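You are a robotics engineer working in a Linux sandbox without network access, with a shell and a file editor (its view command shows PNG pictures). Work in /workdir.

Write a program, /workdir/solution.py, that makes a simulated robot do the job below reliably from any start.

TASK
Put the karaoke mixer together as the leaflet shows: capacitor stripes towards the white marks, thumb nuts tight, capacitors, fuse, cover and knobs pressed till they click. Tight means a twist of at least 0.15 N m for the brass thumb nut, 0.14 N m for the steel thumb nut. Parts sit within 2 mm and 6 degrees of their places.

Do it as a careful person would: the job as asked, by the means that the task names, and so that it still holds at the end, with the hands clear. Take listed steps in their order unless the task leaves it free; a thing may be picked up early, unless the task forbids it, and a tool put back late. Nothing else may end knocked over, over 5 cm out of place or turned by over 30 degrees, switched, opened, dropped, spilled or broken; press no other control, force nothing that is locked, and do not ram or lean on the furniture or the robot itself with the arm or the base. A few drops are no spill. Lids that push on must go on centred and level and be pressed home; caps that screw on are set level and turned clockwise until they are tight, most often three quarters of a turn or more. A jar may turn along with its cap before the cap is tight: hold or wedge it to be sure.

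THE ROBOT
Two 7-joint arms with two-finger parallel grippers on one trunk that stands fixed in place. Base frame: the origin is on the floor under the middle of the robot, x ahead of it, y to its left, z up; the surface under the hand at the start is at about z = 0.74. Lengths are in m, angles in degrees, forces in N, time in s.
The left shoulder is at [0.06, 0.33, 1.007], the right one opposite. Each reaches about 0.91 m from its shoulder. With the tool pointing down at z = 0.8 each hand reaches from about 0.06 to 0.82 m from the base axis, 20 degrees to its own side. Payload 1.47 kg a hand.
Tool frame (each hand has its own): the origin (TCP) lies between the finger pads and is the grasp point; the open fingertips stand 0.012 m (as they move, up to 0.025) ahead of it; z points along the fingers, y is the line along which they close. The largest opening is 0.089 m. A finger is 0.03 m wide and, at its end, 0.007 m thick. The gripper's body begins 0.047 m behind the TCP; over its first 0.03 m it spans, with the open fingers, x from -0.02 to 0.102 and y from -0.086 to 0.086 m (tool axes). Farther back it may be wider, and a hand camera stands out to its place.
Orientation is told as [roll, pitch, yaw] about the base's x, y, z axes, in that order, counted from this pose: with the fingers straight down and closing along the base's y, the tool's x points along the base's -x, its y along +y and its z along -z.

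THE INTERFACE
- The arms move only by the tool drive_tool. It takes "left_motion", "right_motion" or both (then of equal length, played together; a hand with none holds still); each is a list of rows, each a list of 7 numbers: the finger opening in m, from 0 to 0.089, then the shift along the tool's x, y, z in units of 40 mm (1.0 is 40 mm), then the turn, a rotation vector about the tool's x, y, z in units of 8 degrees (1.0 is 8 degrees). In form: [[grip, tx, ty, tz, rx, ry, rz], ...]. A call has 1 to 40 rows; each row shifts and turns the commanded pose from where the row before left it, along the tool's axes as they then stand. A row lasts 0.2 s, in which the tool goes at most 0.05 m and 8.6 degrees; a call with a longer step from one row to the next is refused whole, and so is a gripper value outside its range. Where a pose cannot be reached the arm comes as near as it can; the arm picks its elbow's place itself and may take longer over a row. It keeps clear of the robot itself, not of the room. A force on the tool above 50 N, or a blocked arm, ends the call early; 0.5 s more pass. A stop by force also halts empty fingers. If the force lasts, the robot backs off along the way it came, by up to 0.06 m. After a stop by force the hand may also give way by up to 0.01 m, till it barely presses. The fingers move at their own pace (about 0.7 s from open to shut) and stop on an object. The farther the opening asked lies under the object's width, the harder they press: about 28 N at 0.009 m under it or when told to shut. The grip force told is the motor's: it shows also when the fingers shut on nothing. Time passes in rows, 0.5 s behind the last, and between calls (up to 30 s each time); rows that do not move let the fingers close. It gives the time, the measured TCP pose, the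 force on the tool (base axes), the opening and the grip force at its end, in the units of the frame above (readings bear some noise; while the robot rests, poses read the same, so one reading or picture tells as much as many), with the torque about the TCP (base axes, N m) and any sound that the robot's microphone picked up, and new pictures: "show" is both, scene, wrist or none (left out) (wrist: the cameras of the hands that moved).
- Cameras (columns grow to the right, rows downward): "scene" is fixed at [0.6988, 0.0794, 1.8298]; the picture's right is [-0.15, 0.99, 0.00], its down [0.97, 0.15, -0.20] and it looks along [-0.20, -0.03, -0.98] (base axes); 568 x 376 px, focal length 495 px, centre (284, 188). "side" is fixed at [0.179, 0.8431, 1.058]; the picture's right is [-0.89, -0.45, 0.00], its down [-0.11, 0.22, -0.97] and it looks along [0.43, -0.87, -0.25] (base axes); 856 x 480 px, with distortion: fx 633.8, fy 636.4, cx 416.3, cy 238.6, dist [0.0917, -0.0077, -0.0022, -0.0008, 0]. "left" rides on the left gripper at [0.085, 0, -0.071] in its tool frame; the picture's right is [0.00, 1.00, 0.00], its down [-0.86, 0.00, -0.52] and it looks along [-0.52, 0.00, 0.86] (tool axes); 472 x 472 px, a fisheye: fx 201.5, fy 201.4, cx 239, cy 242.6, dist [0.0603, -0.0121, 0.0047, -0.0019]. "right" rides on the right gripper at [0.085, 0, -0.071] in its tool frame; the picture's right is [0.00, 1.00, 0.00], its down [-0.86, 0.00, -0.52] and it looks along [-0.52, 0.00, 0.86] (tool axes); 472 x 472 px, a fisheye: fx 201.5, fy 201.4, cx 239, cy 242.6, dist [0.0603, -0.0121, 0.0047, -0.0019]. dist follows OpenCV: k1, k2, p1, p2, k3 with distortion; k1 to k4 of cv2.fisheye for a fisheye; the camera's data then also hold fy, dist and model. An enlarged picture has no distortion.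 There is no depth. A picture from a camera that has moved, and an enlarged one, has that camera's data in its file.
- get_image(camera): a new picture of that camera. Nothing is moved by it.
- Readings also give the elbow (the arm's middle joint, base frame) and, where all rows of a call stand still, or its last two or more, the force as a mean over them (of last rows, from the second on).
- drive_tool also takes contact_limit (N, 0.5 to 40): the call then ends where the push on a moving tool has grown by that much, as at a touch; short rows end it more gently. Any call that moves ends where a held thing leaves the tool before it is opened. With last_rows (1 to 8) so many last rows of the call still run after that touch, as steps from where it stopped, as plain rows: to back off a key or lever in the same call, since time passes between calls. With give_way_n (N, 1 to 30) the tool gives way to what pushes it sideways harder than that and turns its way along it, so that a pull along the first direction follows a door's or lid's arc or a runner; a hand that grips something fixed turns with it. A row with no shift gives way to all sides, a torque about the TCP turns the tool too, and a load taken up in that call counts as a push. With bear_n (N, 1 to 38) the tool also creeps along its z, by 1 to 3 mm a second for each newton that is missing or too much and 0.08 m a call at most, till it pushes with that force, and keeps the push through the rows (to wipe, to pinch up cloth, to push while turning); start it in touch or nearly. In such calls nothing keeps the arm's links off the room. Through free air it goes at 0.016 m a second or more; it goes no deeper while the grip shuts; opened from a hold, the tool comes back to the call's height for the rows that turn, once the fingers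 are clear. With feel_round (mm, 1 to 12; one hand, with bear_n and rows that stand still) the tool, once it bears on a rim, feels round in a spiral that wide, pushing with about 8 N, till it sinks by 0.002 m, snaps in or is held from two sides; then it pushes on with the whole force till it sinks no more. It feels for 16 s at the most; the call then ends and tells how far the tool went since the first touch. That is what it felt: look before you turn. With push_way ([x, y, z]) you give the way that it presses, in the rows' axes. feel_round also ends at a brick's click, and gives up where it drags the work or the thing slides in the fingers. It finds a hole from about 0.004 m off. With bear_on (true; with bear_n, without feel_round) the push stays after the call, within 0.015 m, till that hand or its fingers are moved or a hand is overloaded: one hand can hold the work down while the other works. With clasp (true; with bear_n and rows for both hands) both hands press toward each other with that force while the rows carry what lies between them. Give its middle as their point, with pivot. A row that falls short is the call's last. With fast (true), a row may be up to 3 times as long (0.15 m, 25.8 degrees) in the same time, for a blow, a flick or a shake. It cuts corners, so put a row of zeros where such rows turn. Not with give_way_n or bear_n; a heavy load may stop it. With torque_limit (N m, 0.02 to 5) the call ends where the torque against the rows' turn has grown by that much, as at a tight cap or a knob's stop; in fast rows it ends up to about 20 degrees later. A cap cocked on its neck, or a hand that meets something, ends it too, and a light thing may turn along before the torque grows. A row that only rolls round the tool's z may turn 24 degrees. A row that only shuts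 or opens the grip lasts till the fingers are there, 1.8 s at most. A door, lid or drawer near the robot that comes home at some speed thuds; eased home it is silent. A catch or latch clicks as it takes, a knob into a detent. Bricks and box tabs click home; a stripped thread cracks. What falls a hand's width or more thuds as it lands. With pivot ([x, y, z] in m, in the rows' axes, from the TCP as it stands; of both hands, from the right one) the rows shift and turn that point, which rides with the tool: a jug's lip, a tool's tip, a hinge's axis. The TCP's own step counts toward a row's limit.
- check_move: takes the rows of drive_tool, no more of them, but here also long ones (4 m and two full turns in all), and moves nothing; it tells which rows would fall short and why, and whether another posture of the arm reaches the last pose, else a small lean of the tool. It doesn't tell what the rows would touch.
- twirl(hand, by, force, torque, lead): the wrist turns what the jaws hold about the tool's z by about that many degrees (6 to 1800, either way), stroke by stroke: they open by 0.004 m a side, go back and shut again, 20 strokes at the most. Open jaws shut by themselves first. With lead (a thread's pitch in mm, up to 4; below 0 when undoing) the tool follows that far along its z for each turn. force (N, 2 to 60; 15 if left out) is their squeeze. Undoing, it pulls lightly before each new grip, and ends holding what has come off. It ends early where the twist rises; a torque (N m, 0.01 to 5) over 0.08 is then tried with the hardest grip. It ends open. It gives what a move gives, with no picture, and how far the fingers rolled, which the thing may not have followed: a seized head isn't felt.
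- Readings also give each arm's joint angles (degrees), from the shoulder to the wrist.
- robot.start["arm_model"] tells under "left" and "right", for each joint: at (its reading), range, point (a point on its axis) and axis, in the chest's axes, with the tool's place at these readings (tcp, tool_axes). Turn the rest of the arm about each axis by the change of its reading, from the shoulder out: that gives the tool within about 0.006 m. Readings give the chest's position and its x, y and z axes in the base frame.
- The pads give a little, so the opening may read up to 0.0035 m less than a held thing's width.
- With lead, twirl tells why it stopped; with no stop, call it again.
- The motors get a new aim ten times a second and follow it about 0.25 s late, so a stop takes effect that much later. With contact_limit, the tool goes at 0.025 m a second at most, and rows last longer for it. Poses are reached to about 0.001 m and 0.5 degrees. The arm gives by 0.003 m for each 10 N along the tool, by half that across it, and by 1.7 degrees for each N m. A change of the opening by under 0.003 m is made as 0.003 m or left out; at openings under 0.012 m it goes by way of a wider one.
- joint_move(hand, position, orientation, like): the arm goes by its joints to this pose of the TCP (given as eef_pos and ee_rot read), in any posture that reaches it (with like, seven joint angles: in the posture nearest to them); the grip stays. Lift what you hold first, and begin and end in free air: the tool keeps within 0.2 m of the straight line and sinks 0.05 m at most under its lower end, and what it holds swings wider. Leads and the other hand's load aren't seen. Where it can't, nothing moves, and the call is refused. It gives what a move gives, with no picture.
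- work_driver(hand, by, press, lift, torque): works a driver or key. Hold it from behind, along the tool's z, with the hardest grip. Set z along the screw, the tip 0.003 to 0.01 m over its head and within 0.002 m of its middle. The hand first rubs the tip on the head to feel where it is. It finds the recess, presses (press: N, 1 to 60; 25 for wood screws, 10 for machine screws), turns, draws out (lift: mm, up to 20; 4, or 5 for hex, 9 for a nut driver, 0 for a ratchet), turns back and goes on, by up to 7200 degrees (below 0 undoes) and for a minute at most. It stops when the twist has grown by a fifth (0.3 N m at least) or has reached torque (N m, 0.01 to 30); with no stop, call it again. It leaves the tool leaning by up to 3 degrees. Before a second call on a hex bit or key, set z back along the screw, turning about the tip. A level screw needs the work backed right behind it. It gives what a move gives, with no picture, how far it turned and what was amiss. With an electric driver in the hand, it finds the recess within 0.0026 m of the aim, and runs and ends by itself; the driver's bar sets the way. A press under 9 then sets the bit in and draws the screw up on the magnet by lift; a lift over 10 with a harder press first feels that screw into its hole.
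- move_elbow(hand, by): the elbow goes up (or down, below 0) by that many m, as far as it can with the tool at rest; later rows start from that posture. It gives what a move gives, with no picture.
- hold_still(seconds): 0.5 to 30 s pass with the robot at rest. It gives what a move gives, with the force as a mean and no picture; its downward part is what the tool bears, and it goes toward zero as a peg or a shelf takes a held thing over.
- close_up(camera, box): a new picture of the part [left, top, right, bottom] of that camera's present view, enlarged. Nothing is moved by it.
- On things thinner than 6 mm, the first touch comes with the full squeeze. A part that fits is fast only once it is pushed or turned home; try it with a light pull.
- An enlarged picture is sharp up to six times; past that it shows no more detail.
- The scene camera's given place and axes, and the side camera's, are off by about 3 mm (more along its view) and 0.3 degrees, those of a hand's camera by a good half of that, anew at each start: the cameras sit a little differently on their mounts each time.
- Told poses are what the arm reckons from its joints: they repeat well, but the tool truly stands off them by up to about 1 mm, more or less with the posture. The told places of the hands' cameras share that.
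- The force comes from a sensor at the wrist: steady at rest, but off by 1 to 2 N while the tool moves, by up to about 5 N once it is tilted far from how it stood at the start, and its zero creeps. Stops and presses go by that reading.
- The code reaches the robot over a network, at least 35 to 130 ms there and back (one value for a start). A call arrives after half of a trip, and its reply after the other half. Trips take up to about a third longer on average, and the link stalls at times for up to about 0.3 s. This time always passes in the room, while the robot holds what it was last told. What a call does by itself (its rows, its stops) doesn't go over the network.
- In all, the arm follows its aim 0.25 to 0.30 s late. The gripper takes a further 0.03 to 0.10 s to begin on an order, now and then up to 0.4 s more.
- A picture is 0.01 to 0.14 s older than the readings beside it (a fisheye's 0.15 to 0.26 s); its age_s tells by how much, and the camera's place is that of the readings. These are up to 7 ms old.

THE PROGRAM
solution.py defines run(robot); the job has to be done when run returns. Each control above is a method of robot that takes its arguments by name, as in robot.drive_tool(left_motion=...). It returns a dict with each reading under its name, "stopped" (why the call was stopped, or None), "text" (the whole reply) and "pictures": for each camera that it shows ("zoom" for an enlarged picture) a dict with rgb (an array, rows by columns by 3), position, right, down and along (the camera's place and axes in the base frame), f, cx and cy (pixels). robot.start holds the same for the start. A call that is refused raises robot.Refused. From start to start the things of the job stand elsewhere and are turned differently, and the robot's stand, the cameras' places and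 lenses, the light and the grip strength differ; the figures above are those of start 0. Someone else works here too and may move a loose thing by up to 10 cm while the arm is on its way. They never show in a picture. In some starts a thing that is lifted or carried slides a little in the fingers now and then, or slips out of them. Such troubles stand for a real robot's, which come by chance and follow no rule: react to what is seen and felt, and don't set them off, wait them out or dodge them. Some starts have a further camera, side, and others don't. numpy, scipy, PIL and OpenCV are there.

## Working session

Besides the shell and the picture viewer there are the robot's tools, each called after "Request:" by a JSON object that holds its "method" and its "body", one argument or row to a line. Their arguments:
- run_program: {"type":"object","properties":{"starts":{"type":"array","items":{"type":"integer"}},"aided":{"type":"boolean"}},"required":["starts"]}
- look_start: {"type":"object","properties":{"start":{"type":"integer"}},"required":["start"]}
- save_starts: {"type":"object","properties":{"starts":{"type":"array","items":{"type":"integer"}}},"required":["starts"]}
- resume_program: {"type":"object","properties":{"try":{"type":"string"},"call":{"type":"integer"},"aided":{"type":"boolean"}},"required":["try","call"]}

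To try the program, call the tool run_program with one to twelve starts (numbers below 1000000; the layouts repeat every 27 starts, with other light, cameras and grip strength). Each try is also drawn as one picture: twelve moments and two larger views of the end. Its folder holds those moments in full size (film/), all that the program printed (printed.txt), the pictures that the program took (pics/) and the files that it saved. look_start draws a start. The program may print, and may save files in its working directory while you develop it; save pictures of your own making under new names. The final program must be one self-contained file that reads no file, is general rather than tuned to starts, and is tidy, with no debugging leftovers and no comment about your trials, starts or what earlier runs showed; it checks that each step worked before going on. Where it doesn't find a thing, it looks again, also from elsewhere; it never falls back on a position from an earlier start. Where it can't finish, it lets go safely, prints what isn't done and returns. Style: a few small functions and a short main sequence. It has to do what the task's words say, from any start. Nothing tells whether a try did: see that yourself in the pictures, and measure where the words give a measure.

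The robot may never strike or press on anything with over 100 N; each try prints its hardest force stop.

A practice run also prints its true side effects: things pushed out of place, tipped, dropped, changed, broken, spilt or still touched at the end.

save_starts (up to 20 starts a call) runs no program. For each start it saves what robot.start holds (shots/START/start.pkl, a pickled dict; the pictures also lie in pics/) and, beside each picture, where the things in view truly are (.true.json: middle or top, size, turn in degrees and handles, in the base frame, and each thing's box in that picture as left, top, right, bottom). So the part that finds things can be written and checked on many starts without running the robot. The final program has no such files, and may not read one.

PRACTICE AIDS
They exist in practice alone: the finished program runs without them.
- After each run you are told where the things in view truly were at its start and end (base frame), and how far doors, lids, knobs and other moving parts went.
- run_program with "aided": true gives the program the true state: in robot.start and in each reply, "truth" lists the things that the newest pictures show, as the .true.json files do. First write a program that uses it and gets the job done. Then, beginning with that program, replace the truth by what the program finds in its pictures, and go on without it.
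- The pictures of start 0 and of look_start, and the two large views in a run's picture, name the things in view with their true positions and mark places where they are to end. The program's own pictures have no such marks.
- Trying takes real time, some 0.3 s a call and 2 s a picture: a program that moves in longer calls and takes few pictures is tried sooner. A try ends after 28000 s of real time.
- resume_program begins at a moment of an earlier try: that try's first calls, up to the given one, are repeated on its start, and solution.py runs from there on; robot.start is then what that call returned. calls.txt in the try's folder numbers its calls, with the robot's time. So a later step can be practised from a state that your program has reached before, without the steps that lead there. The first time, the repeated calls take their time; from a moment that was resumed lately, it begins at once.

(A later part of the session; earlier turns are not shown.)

```bash
cd /workdir; ls -R runs/003_start2 | head -60; cat runs/003_start2/calls.txt; cat > dev/mont.py <<'E'
import sys,cv2,numpy as np,glob
# mont.py out cols scale files...
out,cols,sc=sys.argv[1],int(sys.argv[2]),float(sys.argv[3])
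fs=sys.argv[4:]
ims=[cv2.imread(f) for f in fs]
h=max(i.shape[0] for i in ims);w=max(i.shape[1] for i in ims)
T=[]
for f,i in zip(fs,ims):
    c=np.zeros((h,w,3),np.uint8);c[:i.shape[0],:i.shape[1]]=i
    c=cv2.resize(c,None,fx=sc,fy=sc,interpolation=cv2.INTER_AREA if sc<1 else cv2.INTER_CUBIC)
    cv2.putText(c,f.split('/')[-1][:-4],(2,12),0,0.4,(0,255,255),1)
    T.append(c)
while len(T)%cols:T.append(T[0]*0)
cv2.imwrite(out,np.vstack([np.hstack(T[i:i+cols]) for i in range(0,len(T),cols)]))
E
python3 dev/mont.py pics/m.png 2 1.5 $(ls runs/003_start2/pics/*zoom*.png | head -4)
```

```text
runs/003_start2:
calls.txt
film
film.png
pics
printed.txt
solution.py

runs/003_start2/film:
00_0s.png
01_0s.png
02_0s.png
03_0s.png
04_0s.png
05_0s.png
06_0s.png
07_0s.png
08_0s.png
09_0s.png
10_0s.png
11_0s.png

runs/003_start2/pics:
000_left.json
000_left.png
000_right.json
000_right.png
000_scene.json
000_scene.png
000_side.json
000_side.png
001_zoom.json
001_zoom.png
002_zoom.json
002_zoom.png
003_zoom.json
003_zoom.png
004_zoom.json
004_zoom.png
005_zoom.json
005_zoom.png
006_zoom.json
006_zoom.png
1 0.1 s close_up
2 0.1 s close_up
3 0.2 s close_up
4 0.2 s close_up
5 0.3 s close_up
6 0.4 s close_up
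```

View /workdir/pics/m.png

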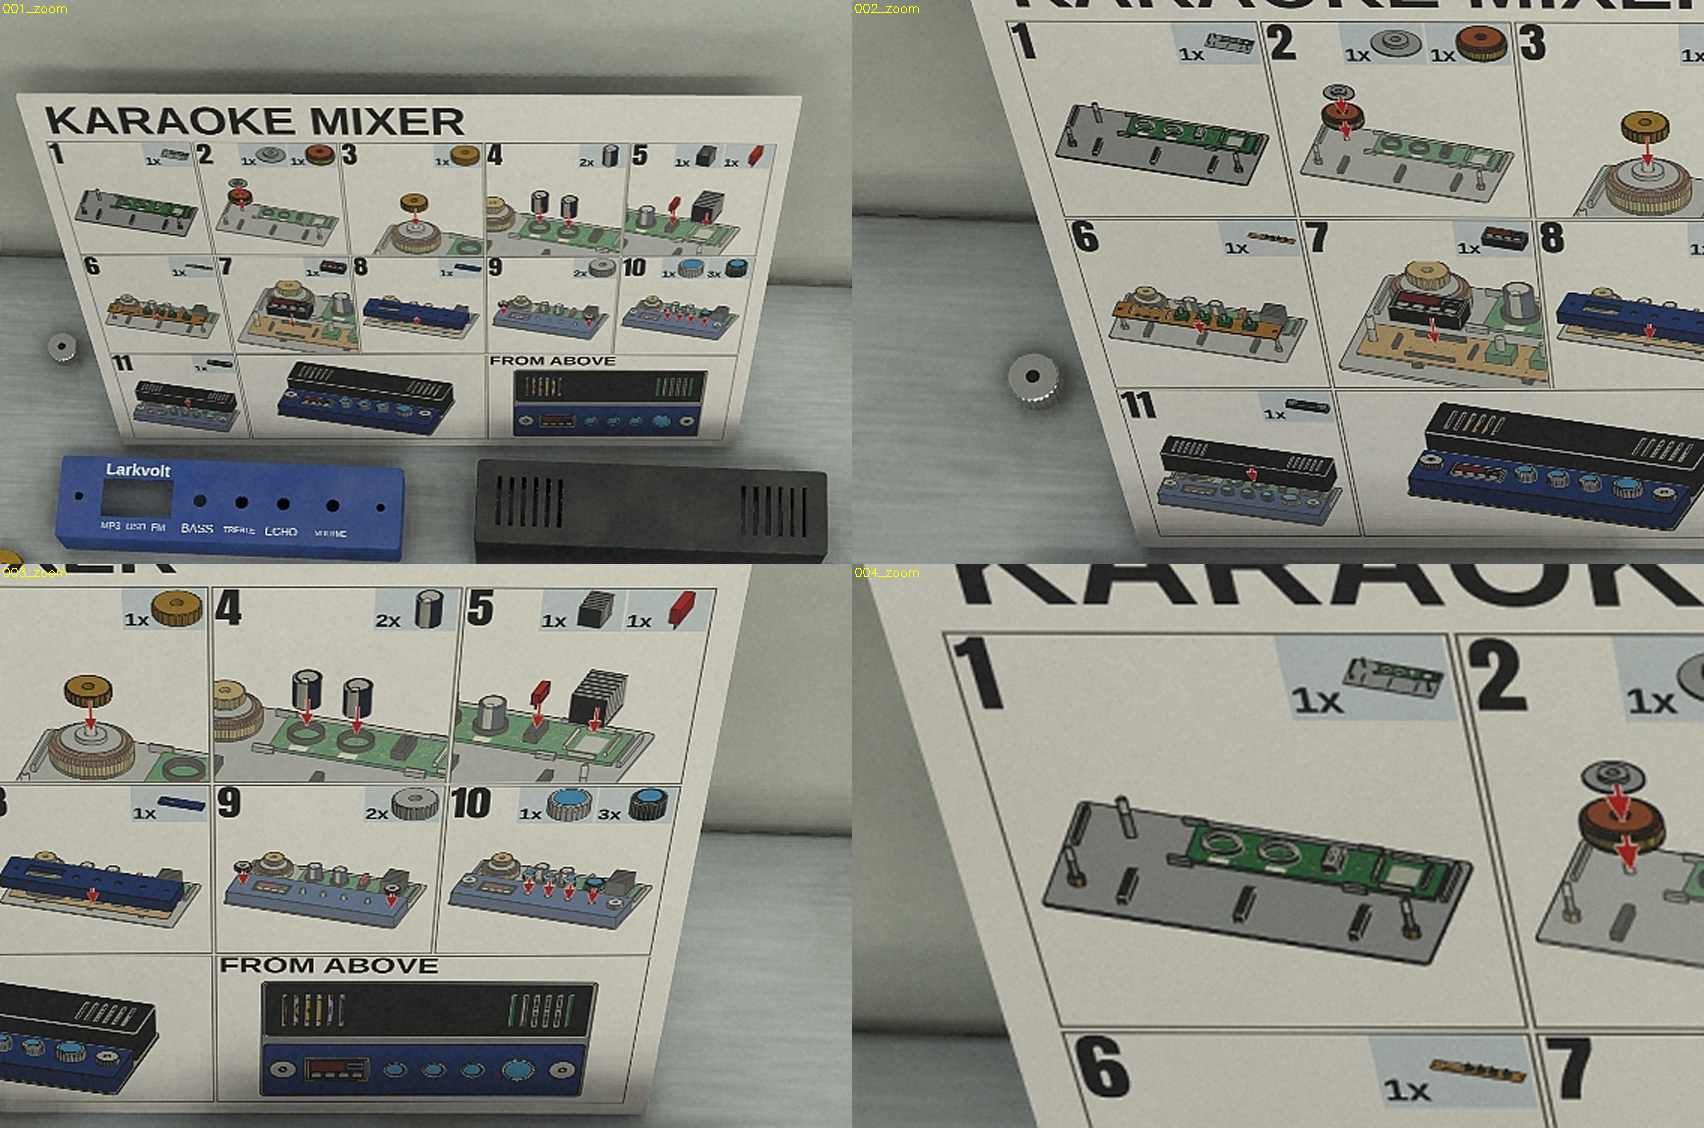

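```bash
cd /workdir; cat > dev/lib.py <<'E'
import numpy as np, cv2, time
from scipy.spatial.transform import Rotation as Ro
R0=np.diag([-1.,1,-1])
np.set_printoptions(precision=4,suppress=True,linewidth=160)
def rot(rpy): return Ro.from_euler('xyz',rpy,degrees=True).as_matrix()@R0
def project(c,P):
    P=np.atleast_2d(P)-np.array(c['position'])
    x,y,z=P@np.array(c['right']),P@np.array(c['down']),P@np.array(c['along'])
    if c.get('model')=='fisheye':
        r=np.hypot(x,y)+1e-12;t=np.arctan2(r,z);k=c['dist']
        d=t*(1+k[0]*t**2+k[1]*t**4+k[2]*t**6+k[3]*t**8)/r
        u,v=x*d,y*d
    else:
        u,v=x/z,y/z
        if c.get('model')=='radial':
            k1,k2,p1,p2,k3=c['dist'];r2=u*u+v*v;d=1+k1*r2+k2*r2**2+k3*r2**3
            u,v=u*d+2*p1*u*v+p2*(r2+2*u*u),v*d+p1*(r2+2*v*v)+2*p2*u*v
    return np.stack([c['f']*u+c['cx'],c.get('fy',c['f'])*v+c['cy']],1)
class Arm:
    def __init__(s,robot,name):
        s.robot=robot;s.name=name;s.read(robot.start);s.grip=min(0.089,s.width+0.0002)
    def read(s,r):
        n=s.name;s.r=r
        s.p=np.array(r[n+'_eef_pos']);s.R=rot(r[n+'_ee_rot']);s.width=r[n+'_gripper_width'];s.F=np.array(r[n+'_force'])
        return r
    def rows(s,p,R,step=0.04,turn=8):
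        rv=Ro.from_matrix(s.R.T@R).as_rotvec()
        d=np.array(p)-s.p
        n=int(max(1,np.ceil(np.linalg.norm(d)/step),np.ceil(np.degrees(np.linalg.norm(rv))/turn)))
        out=[]
        for i in range(n):
            Ri=s.R@Ro.from_rotvec(rv*i/n).as_matrix()
            out.append([s.grip,*(Ri.T@d/n/0.04),*(np.degrees(rv)/n/8)])
        return [[float(x) for x in r] for r in out]
    def drive(s,rows,**kw):
        for i in range(0,len(rows),40):
            r=s.read(s.robot.drive_tool(**{s.name+'_motion':rows[i:i+40]},**kw))
            if r['stopped']:break
        return r
    def move(s,p,R=None,step=0.04,**kw):
        R=s.R if R is None else R
        r=s.drive(s.rows(p,R,step),**kw)
        print(s.name,'move',np.array(p),'err mm',(s.p-p)*1000,'deg',np.degrees(Ro.from_matrix(s.R@R.T).as_rotvec()).round(2),'F',s.F,r['stopped'],r[s.name+'_joint angles'])
        return r
    def image(s):
        s.cam=s.robot.get_image(camera=s.name)['pictures'][s.name];return s.cam
    def zoom(s,P,half):
        u,v=project(s.cam,P)[0]
        r=s.robot.close_up(camera=s.name,box=[int(u-half),int(v-half),int(u+half),int(v+half)])
        return r['pictures']['zoom']
E
cat > solution.py <<'E'
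import sys,os; sys.path.insert(0,'/workdir/dev')
print(os.getcwd())
from lib import *
def run(robot):
    L,R=Arm(robot,'left'),Arm(robot,'right')
    t=time.time()
    def look(a,P,h,half,dx=0):
        a.move(np.array(P)+[0.085-dx,0,h],rot([0,0,0]));a.image();z=a.zoom(P,half)
        return z
    z=look(R,[0.537,0.003,0.745],0.12,140)
    print({k:(v if k!='rgb' else v.shape) for k,v in z.items()}, time.time()-t)
    print(R.r['text'])
    z=R.zoom([0.565,-0.07,0.745],55)
    print({k:(v if k!='rgb' else v.shape) for k,v in z.items()}, time.time()-t)
    R.zoom([0.565,0.0,0.745],55)
    R.zoom([0.565,0.08,0.745],55)
    z=look(R,[0.537,0.003,0.745],0.09,140,0.12)
    R.zoom([0.565,-0.07,0.745],45)
    R.zoom([0.565,0.0,0.745],45)
    R.zoom([0.565,0.08,0.765],45)
    R.zoom([0.505,0.1,0.765],35)
    z=look(R,[0.453,-0.164,0.745],0.06,45)
    z=look(R,[0.453,-0.164,0.745],0.05,45,0.09)
    R.zoom([0.459,-0.221,0.758],50)
    z=look(R,[0.47,-0.3,0.745],0.07,50)
    z=look(R,[0.47,-0.3,0.745],0.05,50,0.08)
    R.zoom([0.546,-0.268,0.756],35)
    R.zoom([0.549,-0.223,0.75],35)
    print(time.time()-t)
E
```

```text
(no output)
```

Request:
{"method": "run_program", "body": {
  "starts": [0],
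  "aided": true
}}

```text
start 0: the program crashed; ended at 3 s after 3 calls; force stops 0; side effects: none; picture: runs/004_start0/film.png
truly, at the start (base frame, m): mixer chassis middle [0.537, 0.003, 0.764], turned -89.0 degrees; ring transformer middle [0.46, 0.196, 0.752], turned 7.0 degrees; clamp disc middle [0.732, 0.359, 0.743], turned 162.0 degrees; black heat sink middle [0.459, -0.221, 0.758], turned 151.0 degrees; brown tone board middle [0.584, 0.315, 0.754], turned -2.0 degrees; radio module middle [0.428, -0.036, 0.748], turned 115.0 degrees; blue face plate middle [0.66, 0.12, 0.753], turned -90.0 degrees; brass thumb nut middle [0.742, 0.273, 0.745], turned 149.0 degrees; blue capacitor middle [0.546, -0.268, 0.756], turned -174.0 degrees; blue capacitor middle [0.484, -0.382, 0.756], turned 118.0 degrees; red fuse middle [0.453, -0.164, 0.743], turned 178.0 degrees; steel thumb nut middle [0.603, 0.251, 0.745], turned 81.0 degrees; steel thumb nut middle [0.582, 0.422, 0.745], turned -164.0 degrees; black knob middle [0.542, -0.44, 0.748], turned -32.0 degrees; black knob middle [0.587, -0.153, 0.748], turned -158.0 degrees; black knob middle [0.549, -0.223, 0.748], turned -90.0 degrees
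truly, at the end (base frame, m): mixer chassis middle [0.537, 0.003, 0.764], turned -89.0 degrees; ring transformer middle [0.46, 0.196, 0.752], turned 7.0 degrees; clamp disc middle [0.732, 0.359, 0.743], turned 162.0 degrees; black heat sink middle [0.459, -0.221, 0.758], turned 151.0 degrees; brown tone board middle [0.584, 0.315, 0.754], turned -2.0 degrees; radio module middle [0.428, -0.036, 0.748], turned 115.0 degrees; blue face plate middle [0.66, 0.12, 0.753], turned -90.0 degrees; brass thumb nut middle [0.742, 0.273, 0.745], turned 149.0 degrees; blue capacitor middle [0.546, -0.268, 0.756], turned -174.0 degrees; blue capacitor middle [0.484, -0.382, 0.756], turned 118.0 degrees; red fuse middle [0.453, -0.164, 0.743], turned 178.0 degrees; steel thumb nut middle [0.603, 0.251, 0.745], turned 81.0 degrees; steel thumb nut middle [0.582, 0.422, 0.745], turned -164.0 degrees; black knob middle [0.542, -0.44, 0.748], turned -32.0 degrees; black knob middle [0.587, -0.153, 0.748], turned -158.0 degrees; black knob middle [0.549, -0.223, 0.748], turned -90.0 degrees
/workdir/runs/004_start0
right move [0.622 0.003 0.865] err mm [-0.4  0.3 -0.4] deg [-0.1  0.1  0. ] F [ 0.2 -0.2 -0.2] None [58.6, 51.0, -45.3, 71.9, 35.6, 71.2, -166.9]
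Traceback (most recent call last):
  File "solution.py", line 10, in run
    z=look(R,[0.537,0.003,0.745],0.12,140)
  File "solution.py", line 8, in look
    a.move(np.array(P)+[0.085-dx,0,h],rot([0,0,0]));a.image();z=a.zoom(P,half)
                                                                ~~~~~~^^^^^^^^
  File "/workdir/dev/lib.py", line 49, in zoom
    r=s.robot.close_up(camera=s.name,box=[int(u-half),int(v-half),int(u+half),int(v+half)])
Refused: -7 is not a number from 0 to 472
```

```bash
cd /workdir; sed -i 's/u,v=project(s.cam,P)\[0\]/u,v=np.clip(project(s.cam,P)[0],half,472-half)/' dev/lib.py
```

```text
(no output)
```

Request:
{"method": "run_program", "body": {
  "starts": [0],
  "aided": true
}}

```text
start 0: the program ran to its end; ended at 11 s after 28 calls; force stops 0; side effects: none; picture: runs/005_start0/film.png
truly, at the start (base frame, m): mixer chassis middle [0.537, 0.003, 0.764], turned -89.0 degrees; ring transformer middle [0.46, 0.196, 0.752], turned 7.0 degrees; clamp disc middle [0.732, 0.359, 0.743], turned 162.0 degrees; black heat sink middle [0.459, -0.221, 0.758], turned 151.0 degrees; brown tone board middle [0.584, 0.315, 0.754], turned -2.0 degrees; radio module middle [0.428, -0.036, 0.748], turned 115.0 degrees; blue face plate middle [0.66, 0.12, 0.753], turned -90.0 degrees; brass thumb nut middle [0.742, 0.273, 0.745], turned 149.0 degrees; blue capacitor middle [0.546, -0.268, 0.756], turned -174.0 degrees; blue capacitor middle [0.484, -0.382, 0.756], turned 118.0 degrees; red fuse middle [0.453, -0.164, 0.743], turned 178.0 degrees; steel thumb nut middle [0.603, 0.251, 0.745], turned 81.0 degrees; steel thumb nut middle [0.582, 0.422, 0.745], turned -164.0 degrees; black knob middle [0.542,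 -0.44, 0.748], turned -32.0 degrees; black knob middle [0.587, -0.153, 0.748], turned -158.0 degrees; black knob middle [0.549, -0.223, 0.748], turned -90.0 degrees
truly, at the end (base frame, m): mixer chassis middle [0.537, 0.003, 0.764], turned -89.0 degrees; ring transformer middle [0.46, 0.196, 0.752], turned 7.0 degrees; clamp disc middle [0.732, 0.359, 0.743], turned 162.0 degrees; black heat sink middle [0.459, -0.221, 0.758], turned 151.0 degrees; brown tone board middle [0.584, 0.315, 0.754], turned -2.0 degrees; radio module middle [0.428, -0.036, 0.748], turned 115.0 degrees; blue face plate middle [0.66, 0.12, 0.753], turned -90.0 degrees; brass thumb nut middle [0.742, 0.273, 0.745], turned 149.0 degrees; blue capacitor middle [0.546, -0.268, 0.756], turned -174.0 degrees; blue capacitor middle [0.484, -0.382, 0.756], turned 118.0 degrees; red fuse middle [0.453, -0.164, 0.743], turned 178.0 degrees; steel thumb nut middle [0.603, 0.251, 0.745], turned 81.0 degrees; steel thumb nut middle [0.582, 0.422, 0.745], turned -164.0 degrees; black knob middle [0.542, -0.44, 0.748], turned -32.0 degrees; black knob middle [0.587, -0.153, 0.748], turned -158.0 degrees; black knob middle [0.549, -0.223, 0.748], turned -90.0 degrees
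/workdir/runs/005_start0
right move [0.622 0.003 0.865] err mm [-0.4  0.3 -0.4] deg [-0.1  0.1  0. ] F [ 0.2 -0.2 -0.2] None [58.6, 51.0, -45.3, 71.9, 35.6, 71.2, -166.9]
{'position': array([0.5362, 0.0043, 0.9352]), 'right': array([-0.0011,  1.    , -0.0017]), 'down': array([0.8569, 0.0018, 0.5155]), 'along': array([ 0.5155, -0.0009, -0.8569]), 'f': 110.0, 'cx': 235.8, 'cy': 235.8, 'age_s': 0.177, 'rgb': (472, 472, 3)} 4.818498134613037
time_s: 2.5
left_eef_pos: [0.4142, 0.2067, 1.018]
left_ee_rot: [0.1, -0.1, -0.1]
left_force: [-0.1, -0.2, 0.0]
left_moment: [0.03, -0.01, 0.0]
left_gripper_width: 0.0888
left_finger_force: 0.0
left_joint angles: [37.9, -20.8, -16.1, 128.4, -6.1, 71.7, -155.4]
left_elbow: [0.0241, 0.377, 1.2992]
right_eef_pos: [0.6216, 0.0033, 0.8646]
right_ee_rot: [-0.1, 0.1, 0.0]
right_force: [0.2, -0.2, -0.2]
right_moment: [0.03, 0.02, 0.0]
right_gripper_width: 0.0888
right_finger_force: 0.1
right_joint angles: [58.6, 51.0, -45.3, 71.9, 35.6, 71.2, -166.9]
right_elbow: [0.2232, -0.135, 1.163]
right joints allow a turn about the tool's z of: [350.0, -10.0]
chest position: [-0.0, 0.0002, 1.0069]
chest axes: [[1.0, 0.0001, 0.0], [-0.0001, 1.0, 0.0], [0.0, 0.0, 1.0]]
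{'position': array([0.5361, 0.004 , 0.935 ]), 'right': array([-0.0008,  1.    , -0.0016]), 'down': array([0.8569, 0.0015, 0.5154]), 'along': array([ 0.5154, -0.0009, -0.8569]), 'f': 620.3, 'cx': 539.9, 'cy': 538.7, 'age_s': 0.193, 'rgb': (472, 472, 3)} 5.669939041137695
right move [0.502 0.003 0.835] err mm [ 0.3 -0.7 -0.6] deg [ 0.1 -0.1 -0.1] F [ 0.2  0.3 -0.1] None [81.2, 36.4, -51.6, 105.4, 34.5, 55.2, -165.5]
right move [ 0.538 -0.164  0.805] err mm [-0.4 -0.1  0.4] deg [0. 0. 0.] F [0.2 0.4 0.1] None [52.5, 24.2, -34.8, 119.2, 20.4, 42.3, -175.1]
right move [ 0.448 -0.164  0.795] err mm [ 0.   0.4 -0.3] deg [ 0.  -0.1  0. ] F [ 0.3 -0.2  0.1] None [56.6, 10.5, -32.7, 138.5, 10.4, 32.9, -164.4]
right move [ 0.555 -0.3    0.815] err mm [ 0.4  0.8 -0.1] deg [-0.   0.1  0.1] F [-0.1  0.4 -0.2] None [-0.5, 17.6, 4.2, 121.7, -2.0, 40.9, -175.2]
right move [ 0.475 -0.3    0.795] err mm [-0.2 -1.  -0.1] deg [ 0.  -0.1  0. ] F [0.1 0.  0.5] None [-1.0, 7.8, 4.9, 140.1, -1.3, 32.1, -175.1]
29.840964794158936
```

```bash
cd /workdir; python3 dev/mont.py pics/m.png 4 1 $(ls runs/005_start0/pics/*zoom*.png | head -16)
```

```text
(no output)
```

View /workdir/pics/m.png

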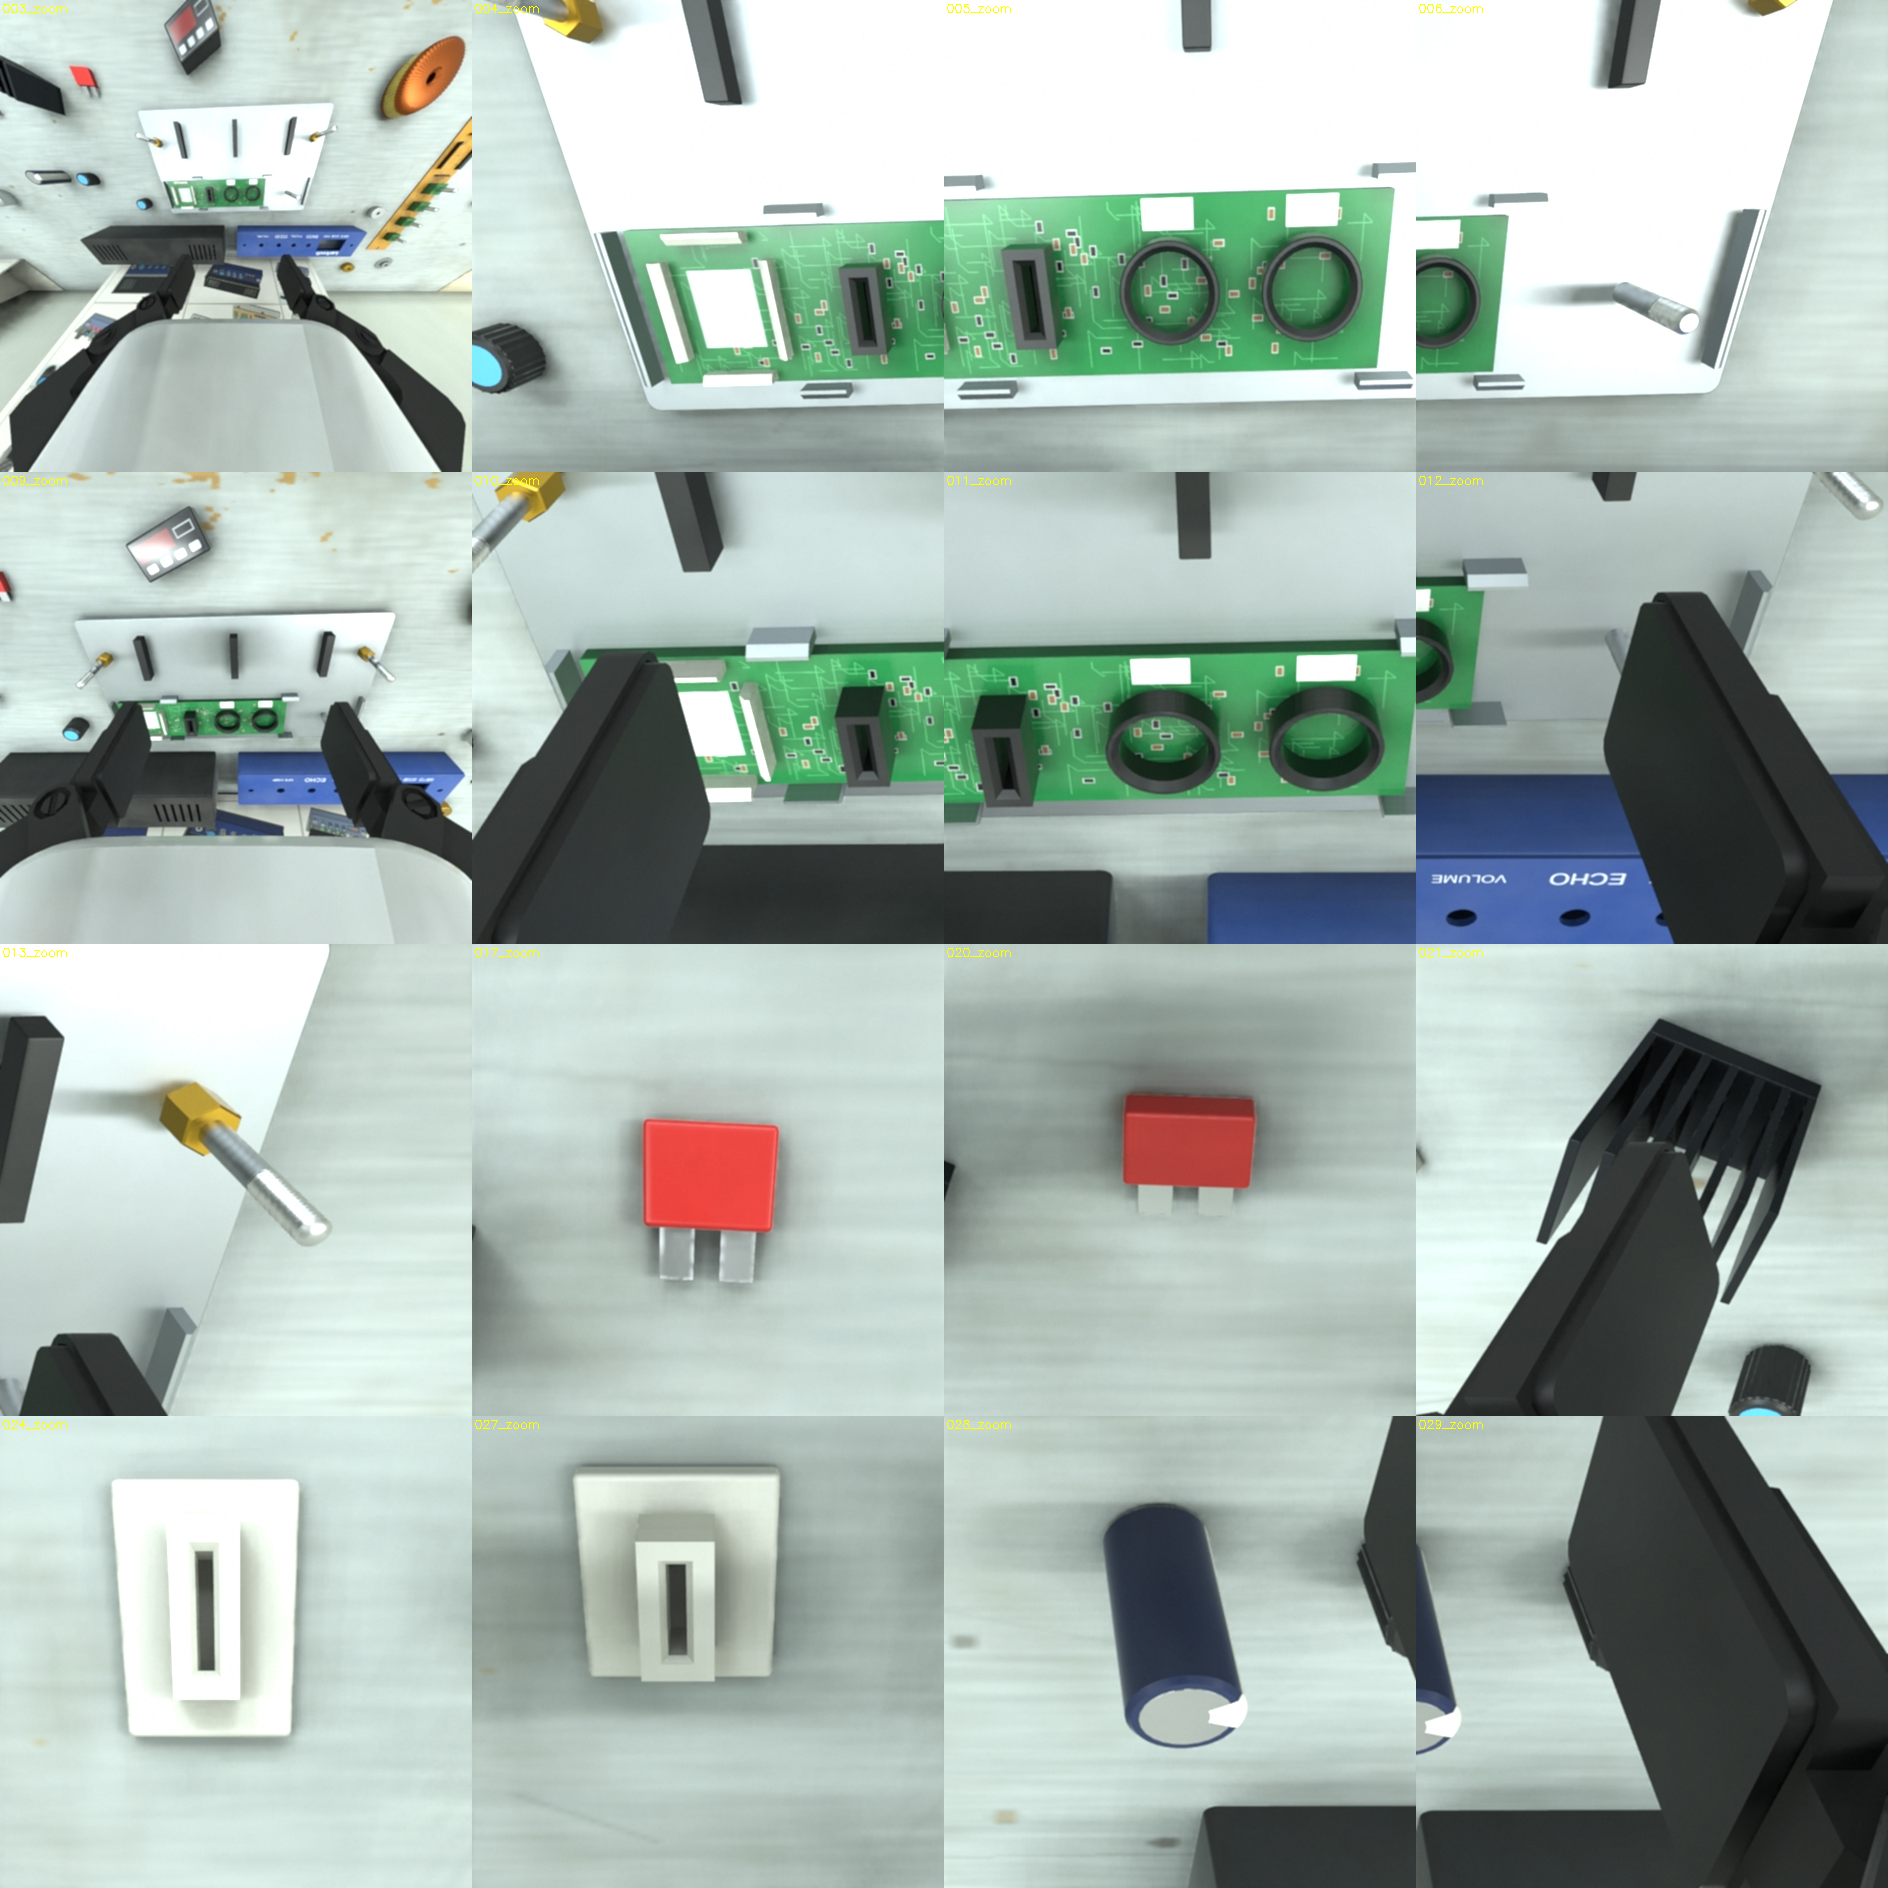

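```bash
cd /workdir; cat > solution.py <<'E'
import sys,os; sys.path.insert(0,'/workdir/dev')
from lib import *
def run(robot):
    L,R=Arm(robot,'left'),Arm(robot,'right')
    names={}
    def look(a,P,h,half,dx=0,dy=0):
        a.drive(a.rows(np.array(P)+[0.085-dx,dy,h],rot([0,0,0])))
        r=robot.get_image(camera=a.name);a.cam=r['pictures'][a.name]
        for t in r['truth']: names[t['name']]=t
        return a.zoom(P,half)
    for P,h,half in (([0.459,-0.221,0.758],0.06,50),([0.549,-0.223,0.75],0.06,25),([0.546,-0.268,0.756],0.06,30),([0.57,-0.395,0.75],0.06,40),([0.428,-0.036,0.748],0.06,50),([0.66,-0.14,0.76],0.1,130)):
        look(R,P,h,half);look(R,P,h,half*.8,0.12)
    R.drive(R.rows([0.4,-0.25,0.95],rot([0,0,0])))
    for P,h,half in (([0.46,0.196,0.752],0.06,50),([0.603,0.251,0.745],0.06,25),([0.732,0.359,0.743],0.06,40),([0.742,0.273,0.745],0.06,30),([0.52,0.315,0.75],0.06,65),([0.62,0.315,0.75],0.06,75),([0.66,0.12,0.76],0.1,130)):
        look(L,P,h,half,0.05 if P[0]>.65 else 0);look(L,P,h,half*.8,0.12)
    print(names.keys())
    for n,t in names.items():
        if 'cover' in n or 'silver' in n or 'stand' in n or set(t)-{'name','centre','size','yaw','tilt','foot_top_z','box'}: print(t)
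E
```

```text
(no output)
```

Request:
{"method": "run_program", "body": {
  "starts": [0],
  "aided": true
}}

```text
start 0: the program ran to its end; ended at 51 s after 79 calls; force stops 0; side effects: none; picture: runs/006_start0/film.png
truly, at the start (base frame, m): mixer chassis middle [0.537, 0.003, 0.764], turned -89.0 degrees; ring transformer middle [0.46, 0.196, 0.752], turned 7.0 degrees; clamp disc middle [0.732, 0.359, 0.743], turned 162.0 degrees; black heat sink middle [0.459, -0.221, 0.758], turned 151.0 degrees; brown tone board middle [0.584, 0.315, 0.754], turned -2.0 degrees; radio module middle [0.428, -0.036, 0.748], turned 115.0 degrees; blue face plate middle [0.66, 0.12, 0.753], turned -90.0 degrees; brass thumb nut middle [0.742, 0.273, 0.745], turned 149.0 degrees; blue capacitor middle [0.546, -0.268, 0.756], turned -174.0 degrees; blue capacitor middle [0.484, -0.382, 0.756], turned 118.0 degrees; red fuse middle [0.453, -0.164, 0.743], turned 178.0 degrees; steel thumb nut middle [0.603, 0.251, 0.745], turned 81.0 degrees; steel thumb nut middle [0.582, 0.422, 0.745], turned -164.0 degrees; black knob middle [0.542, -0.44, 0.748], turned -32.0 degrees; black knob middle [0.587, -0.153, 0.748], turned -158.0 degrees; black knob middle [0.549, -0.223, 0.748], turned -90.0 degrees
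truly, at the end (base frame, m): mixer chassis middle [0.537, 0.003, 0.764], turned -89.0 degrees; ring transformer middle [0.46, 0.196, 0.752], turned 7.0 degrees; clamp disc middle [0.732, 0.359, 0.743], turned 162.0 degrees; black heat sink middle [0.459, -0.221, 0.758], turned 151.0 degrees; brown tone board middle [0.584, 0.315, 0.754], turned -2.0 degrees; radio module middle [0.428, -0.036, 0.748], turned 115.0 degrees; blue face plate middle [0.66, 0.12, 0.753], turned -90.0 degrees; brass thumb nut middle [0.742, 0.273, 0.745], turned 149.0 degrees; blue capacitor middle [0.511, -0.333, 0.756], turned 173.0 degrees; blue capacitor middle [0.484, -0.382, 0.756], turned 118.0 degrees; red fuse middle [0.453, -0.164, 0.743], turned 178.0 degrees; steel thumb nut middle [0.603, 0.251, 0.745], turned 81.0 degrees; steel thumb nut middle [0.582, 0.422, 0.745], turned -164.0 degrees; black knob middle [0.542, -0.44, 0.748], turned -32.0 degrees; black knob middle [0.587, -0.153, 0.748], turned -158.0 degrees; black knob middle [0.549, -0.223, 0.748], turned -90.0 degrees
dict_keys(['mixer chassis', 'ring transformer', 'clamp disc', 'black heat sink', 'brown tone board', 'radio module', 'blue face plate', 'brass thumb nut', 'blue capacitor', 'red fuse', 'steel thumb nut', 'black knob'])
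```

```bash
cd /workdir; python3 dev/mont.py pics/m.png 6 0.68 $(ls runs/006_start0/pics/*zoom*.png)
```

```text
(no output)
```

View /workdir/pics/m.png

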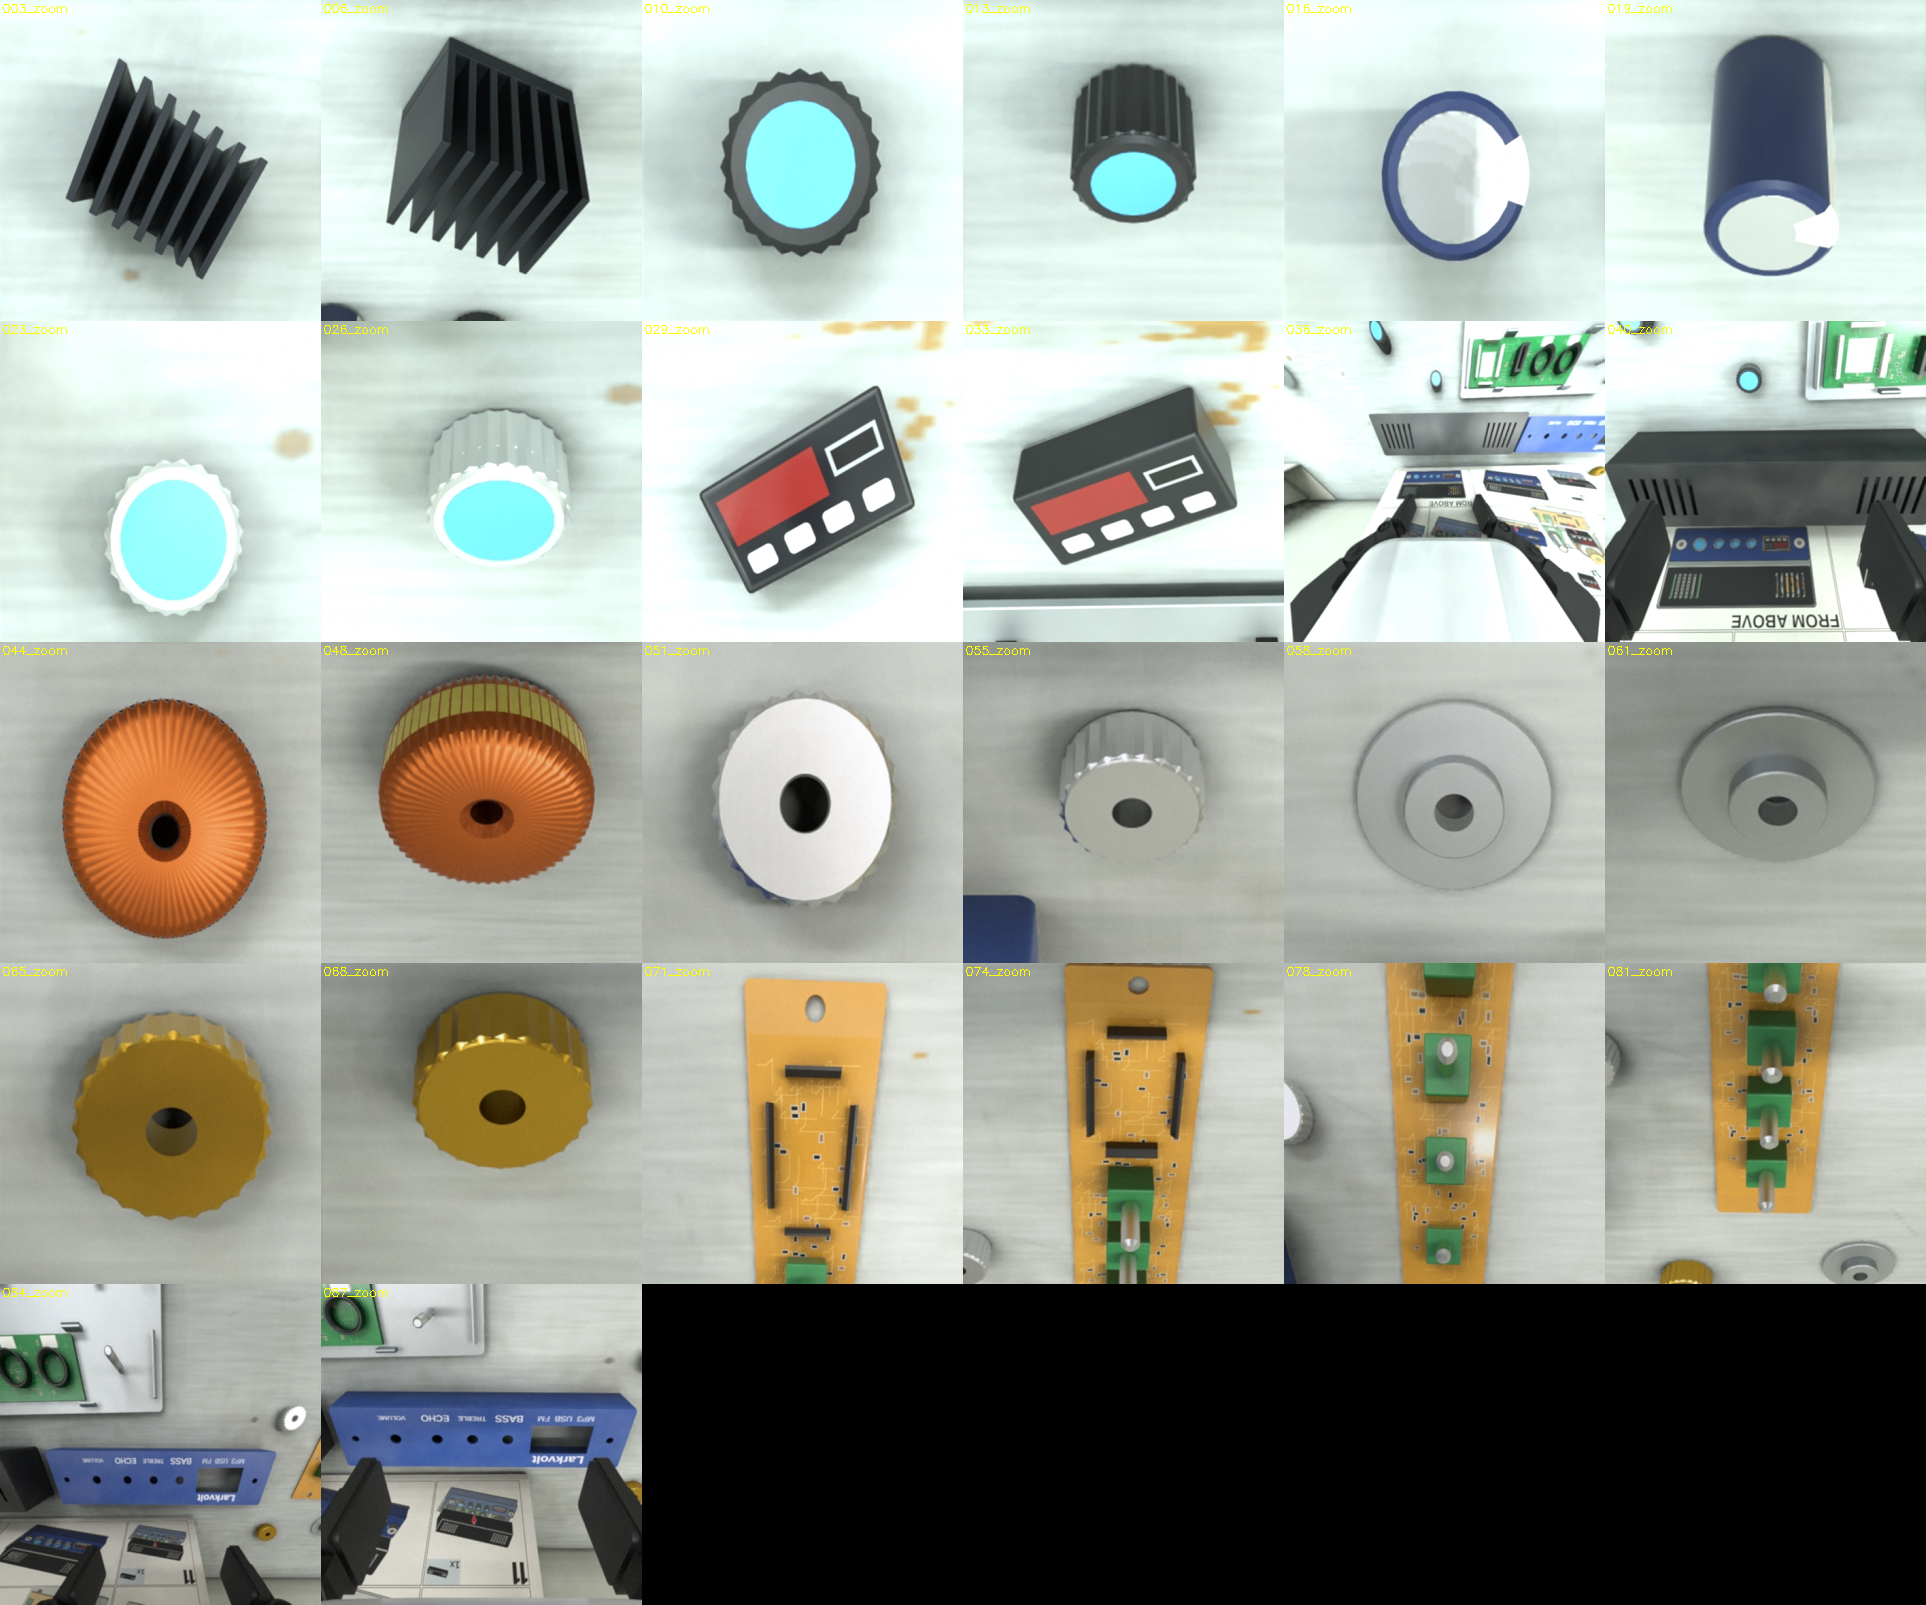

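```bash
cd /workdir; cat > solution.py <<'E'
import sys,os,pickle; sys.path.insert(0,'/workdir/dev')
from lib import *
def run(robot):
    L,R=Arm(robot,'left'),Arm(robot,'right')
    D=[]
    def shot(a,tag,P,half):
        z=a.zoom(P,half);D.append(dict(tag=tag,cam=z,p=a.p,R=a.R,w=a.width,hand=a.name))
    def go(a,p,rpy=(0,0,0)):
        a.drive(a.rows(np.array(p),rot(rpy))+[[a.grip,0,0,0,0,0,0]]*4);a.image()
    # fingers
    go(L,[0.5,0.48,0.86])
    for g in (0.089,0.07,0.05,0.03,0.02,0.0):
        L.grip=g;L.drive([[g,0,0,0,0,0,0]]*3);L.image()
        shot(L,'finger',L.p+L.R@[0,0,0.0],105 if g>0.04 else 70)
        if g in(0.089,0.05,0.02):shot(L,'finger',L.p+L.R@[0,g/2,0.01],50)
        p0=L.p.copy()
        L.drive(L.rows([0.5,0.48,0.772],rot([0,0,0])))
        r=L.drive(L.rows([0.5,0.48,0.745],rot([0,0,0]),0.001),contact_limit=3)
        print(g,L.width,L.p,L.F,r['stopped'])
        L.drive(L.rows(p0,rot([0,0,0])))
    print(r['text'])
    L.grip=0.089
    for d in (0,0.0003,0.0003,0.0005,0.001,-0.0003,-0.0005,0,0):
        p=L.p;L.drive([[L.grip,d/.04,d/.04,0,0,0,0]]);print('step',d,(L.p-p)*1000)
    for p,ts in (([0.62,0.06,0.85],[[0.56,0.08],[0.5,0.08],[0.56,0]]),([0.62,-0.05,0.85],[[0.56,-0.075],[0.5,-0.075],[0.56,0]]),([0.53,0.0,0.9],[[0.54,-0.07],[0.54,0.07]])):
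        go(L,p)
        for t in ts: shot(L,'chassis',t+[0.75],60)
    go(L,[0.55,0.05,0.86],(0,0,-90))
    shot(L,'chassis',[0.54,0.08,0.755],75);shot(L,'chassis',[0.555,-0.04,0.75],50)
    go(L,[0.55,-0.04,0.86],(0,0,-90))
    shot(L,'chassis',[0.54,-0.07,0.755],65)
    for p,ts in (([0.66,0.08,0.88],[[0.66,0.18],[0.66,0.07]]),([0.64,0.2,0.88],[[0.66,0.18]])):
        go(L,p,(0,0,-90))
        for t in ts: shot(L,'plate',t+[0.76],75)
    go(L,[0.64,0.12,0.88])
    for t in ([0.66,0.18],[0.66,0.06]): shot(L,'plate',t+[0.76],75)
    for p,ts in (([0.53,0.23,0.84],[[0.53,0.315]]),([0.63,0.23,0.84],[[0.63,0.315]]),([0.58,0.34,0.85],[[0.53,0.315],[0.64,0.315]])):
        go(L,p,(0,0,-90))
        for t in ts: shot(L,'board',t+[0.75],75)
    go(L,[0.4,0.3,0.95])
    for p,y,ts in (([0.66,-0.1,0.9],90,[[0.66,-0.19],[0.66,-0.07]]),([0.63,-0.22,0.9],90,[[0.66,-0.19]]),([0.63,-0.13,0.9],0,[[0.66,-0.19],[0.66,-0.07]])):
        go(R,p,(0,0,y))
        for t in ts: shot(R,'cover',t+[0.775],80)
    pickle.dump(D,open('D.pkl','wb'))
E
```

```text
(no output)
```

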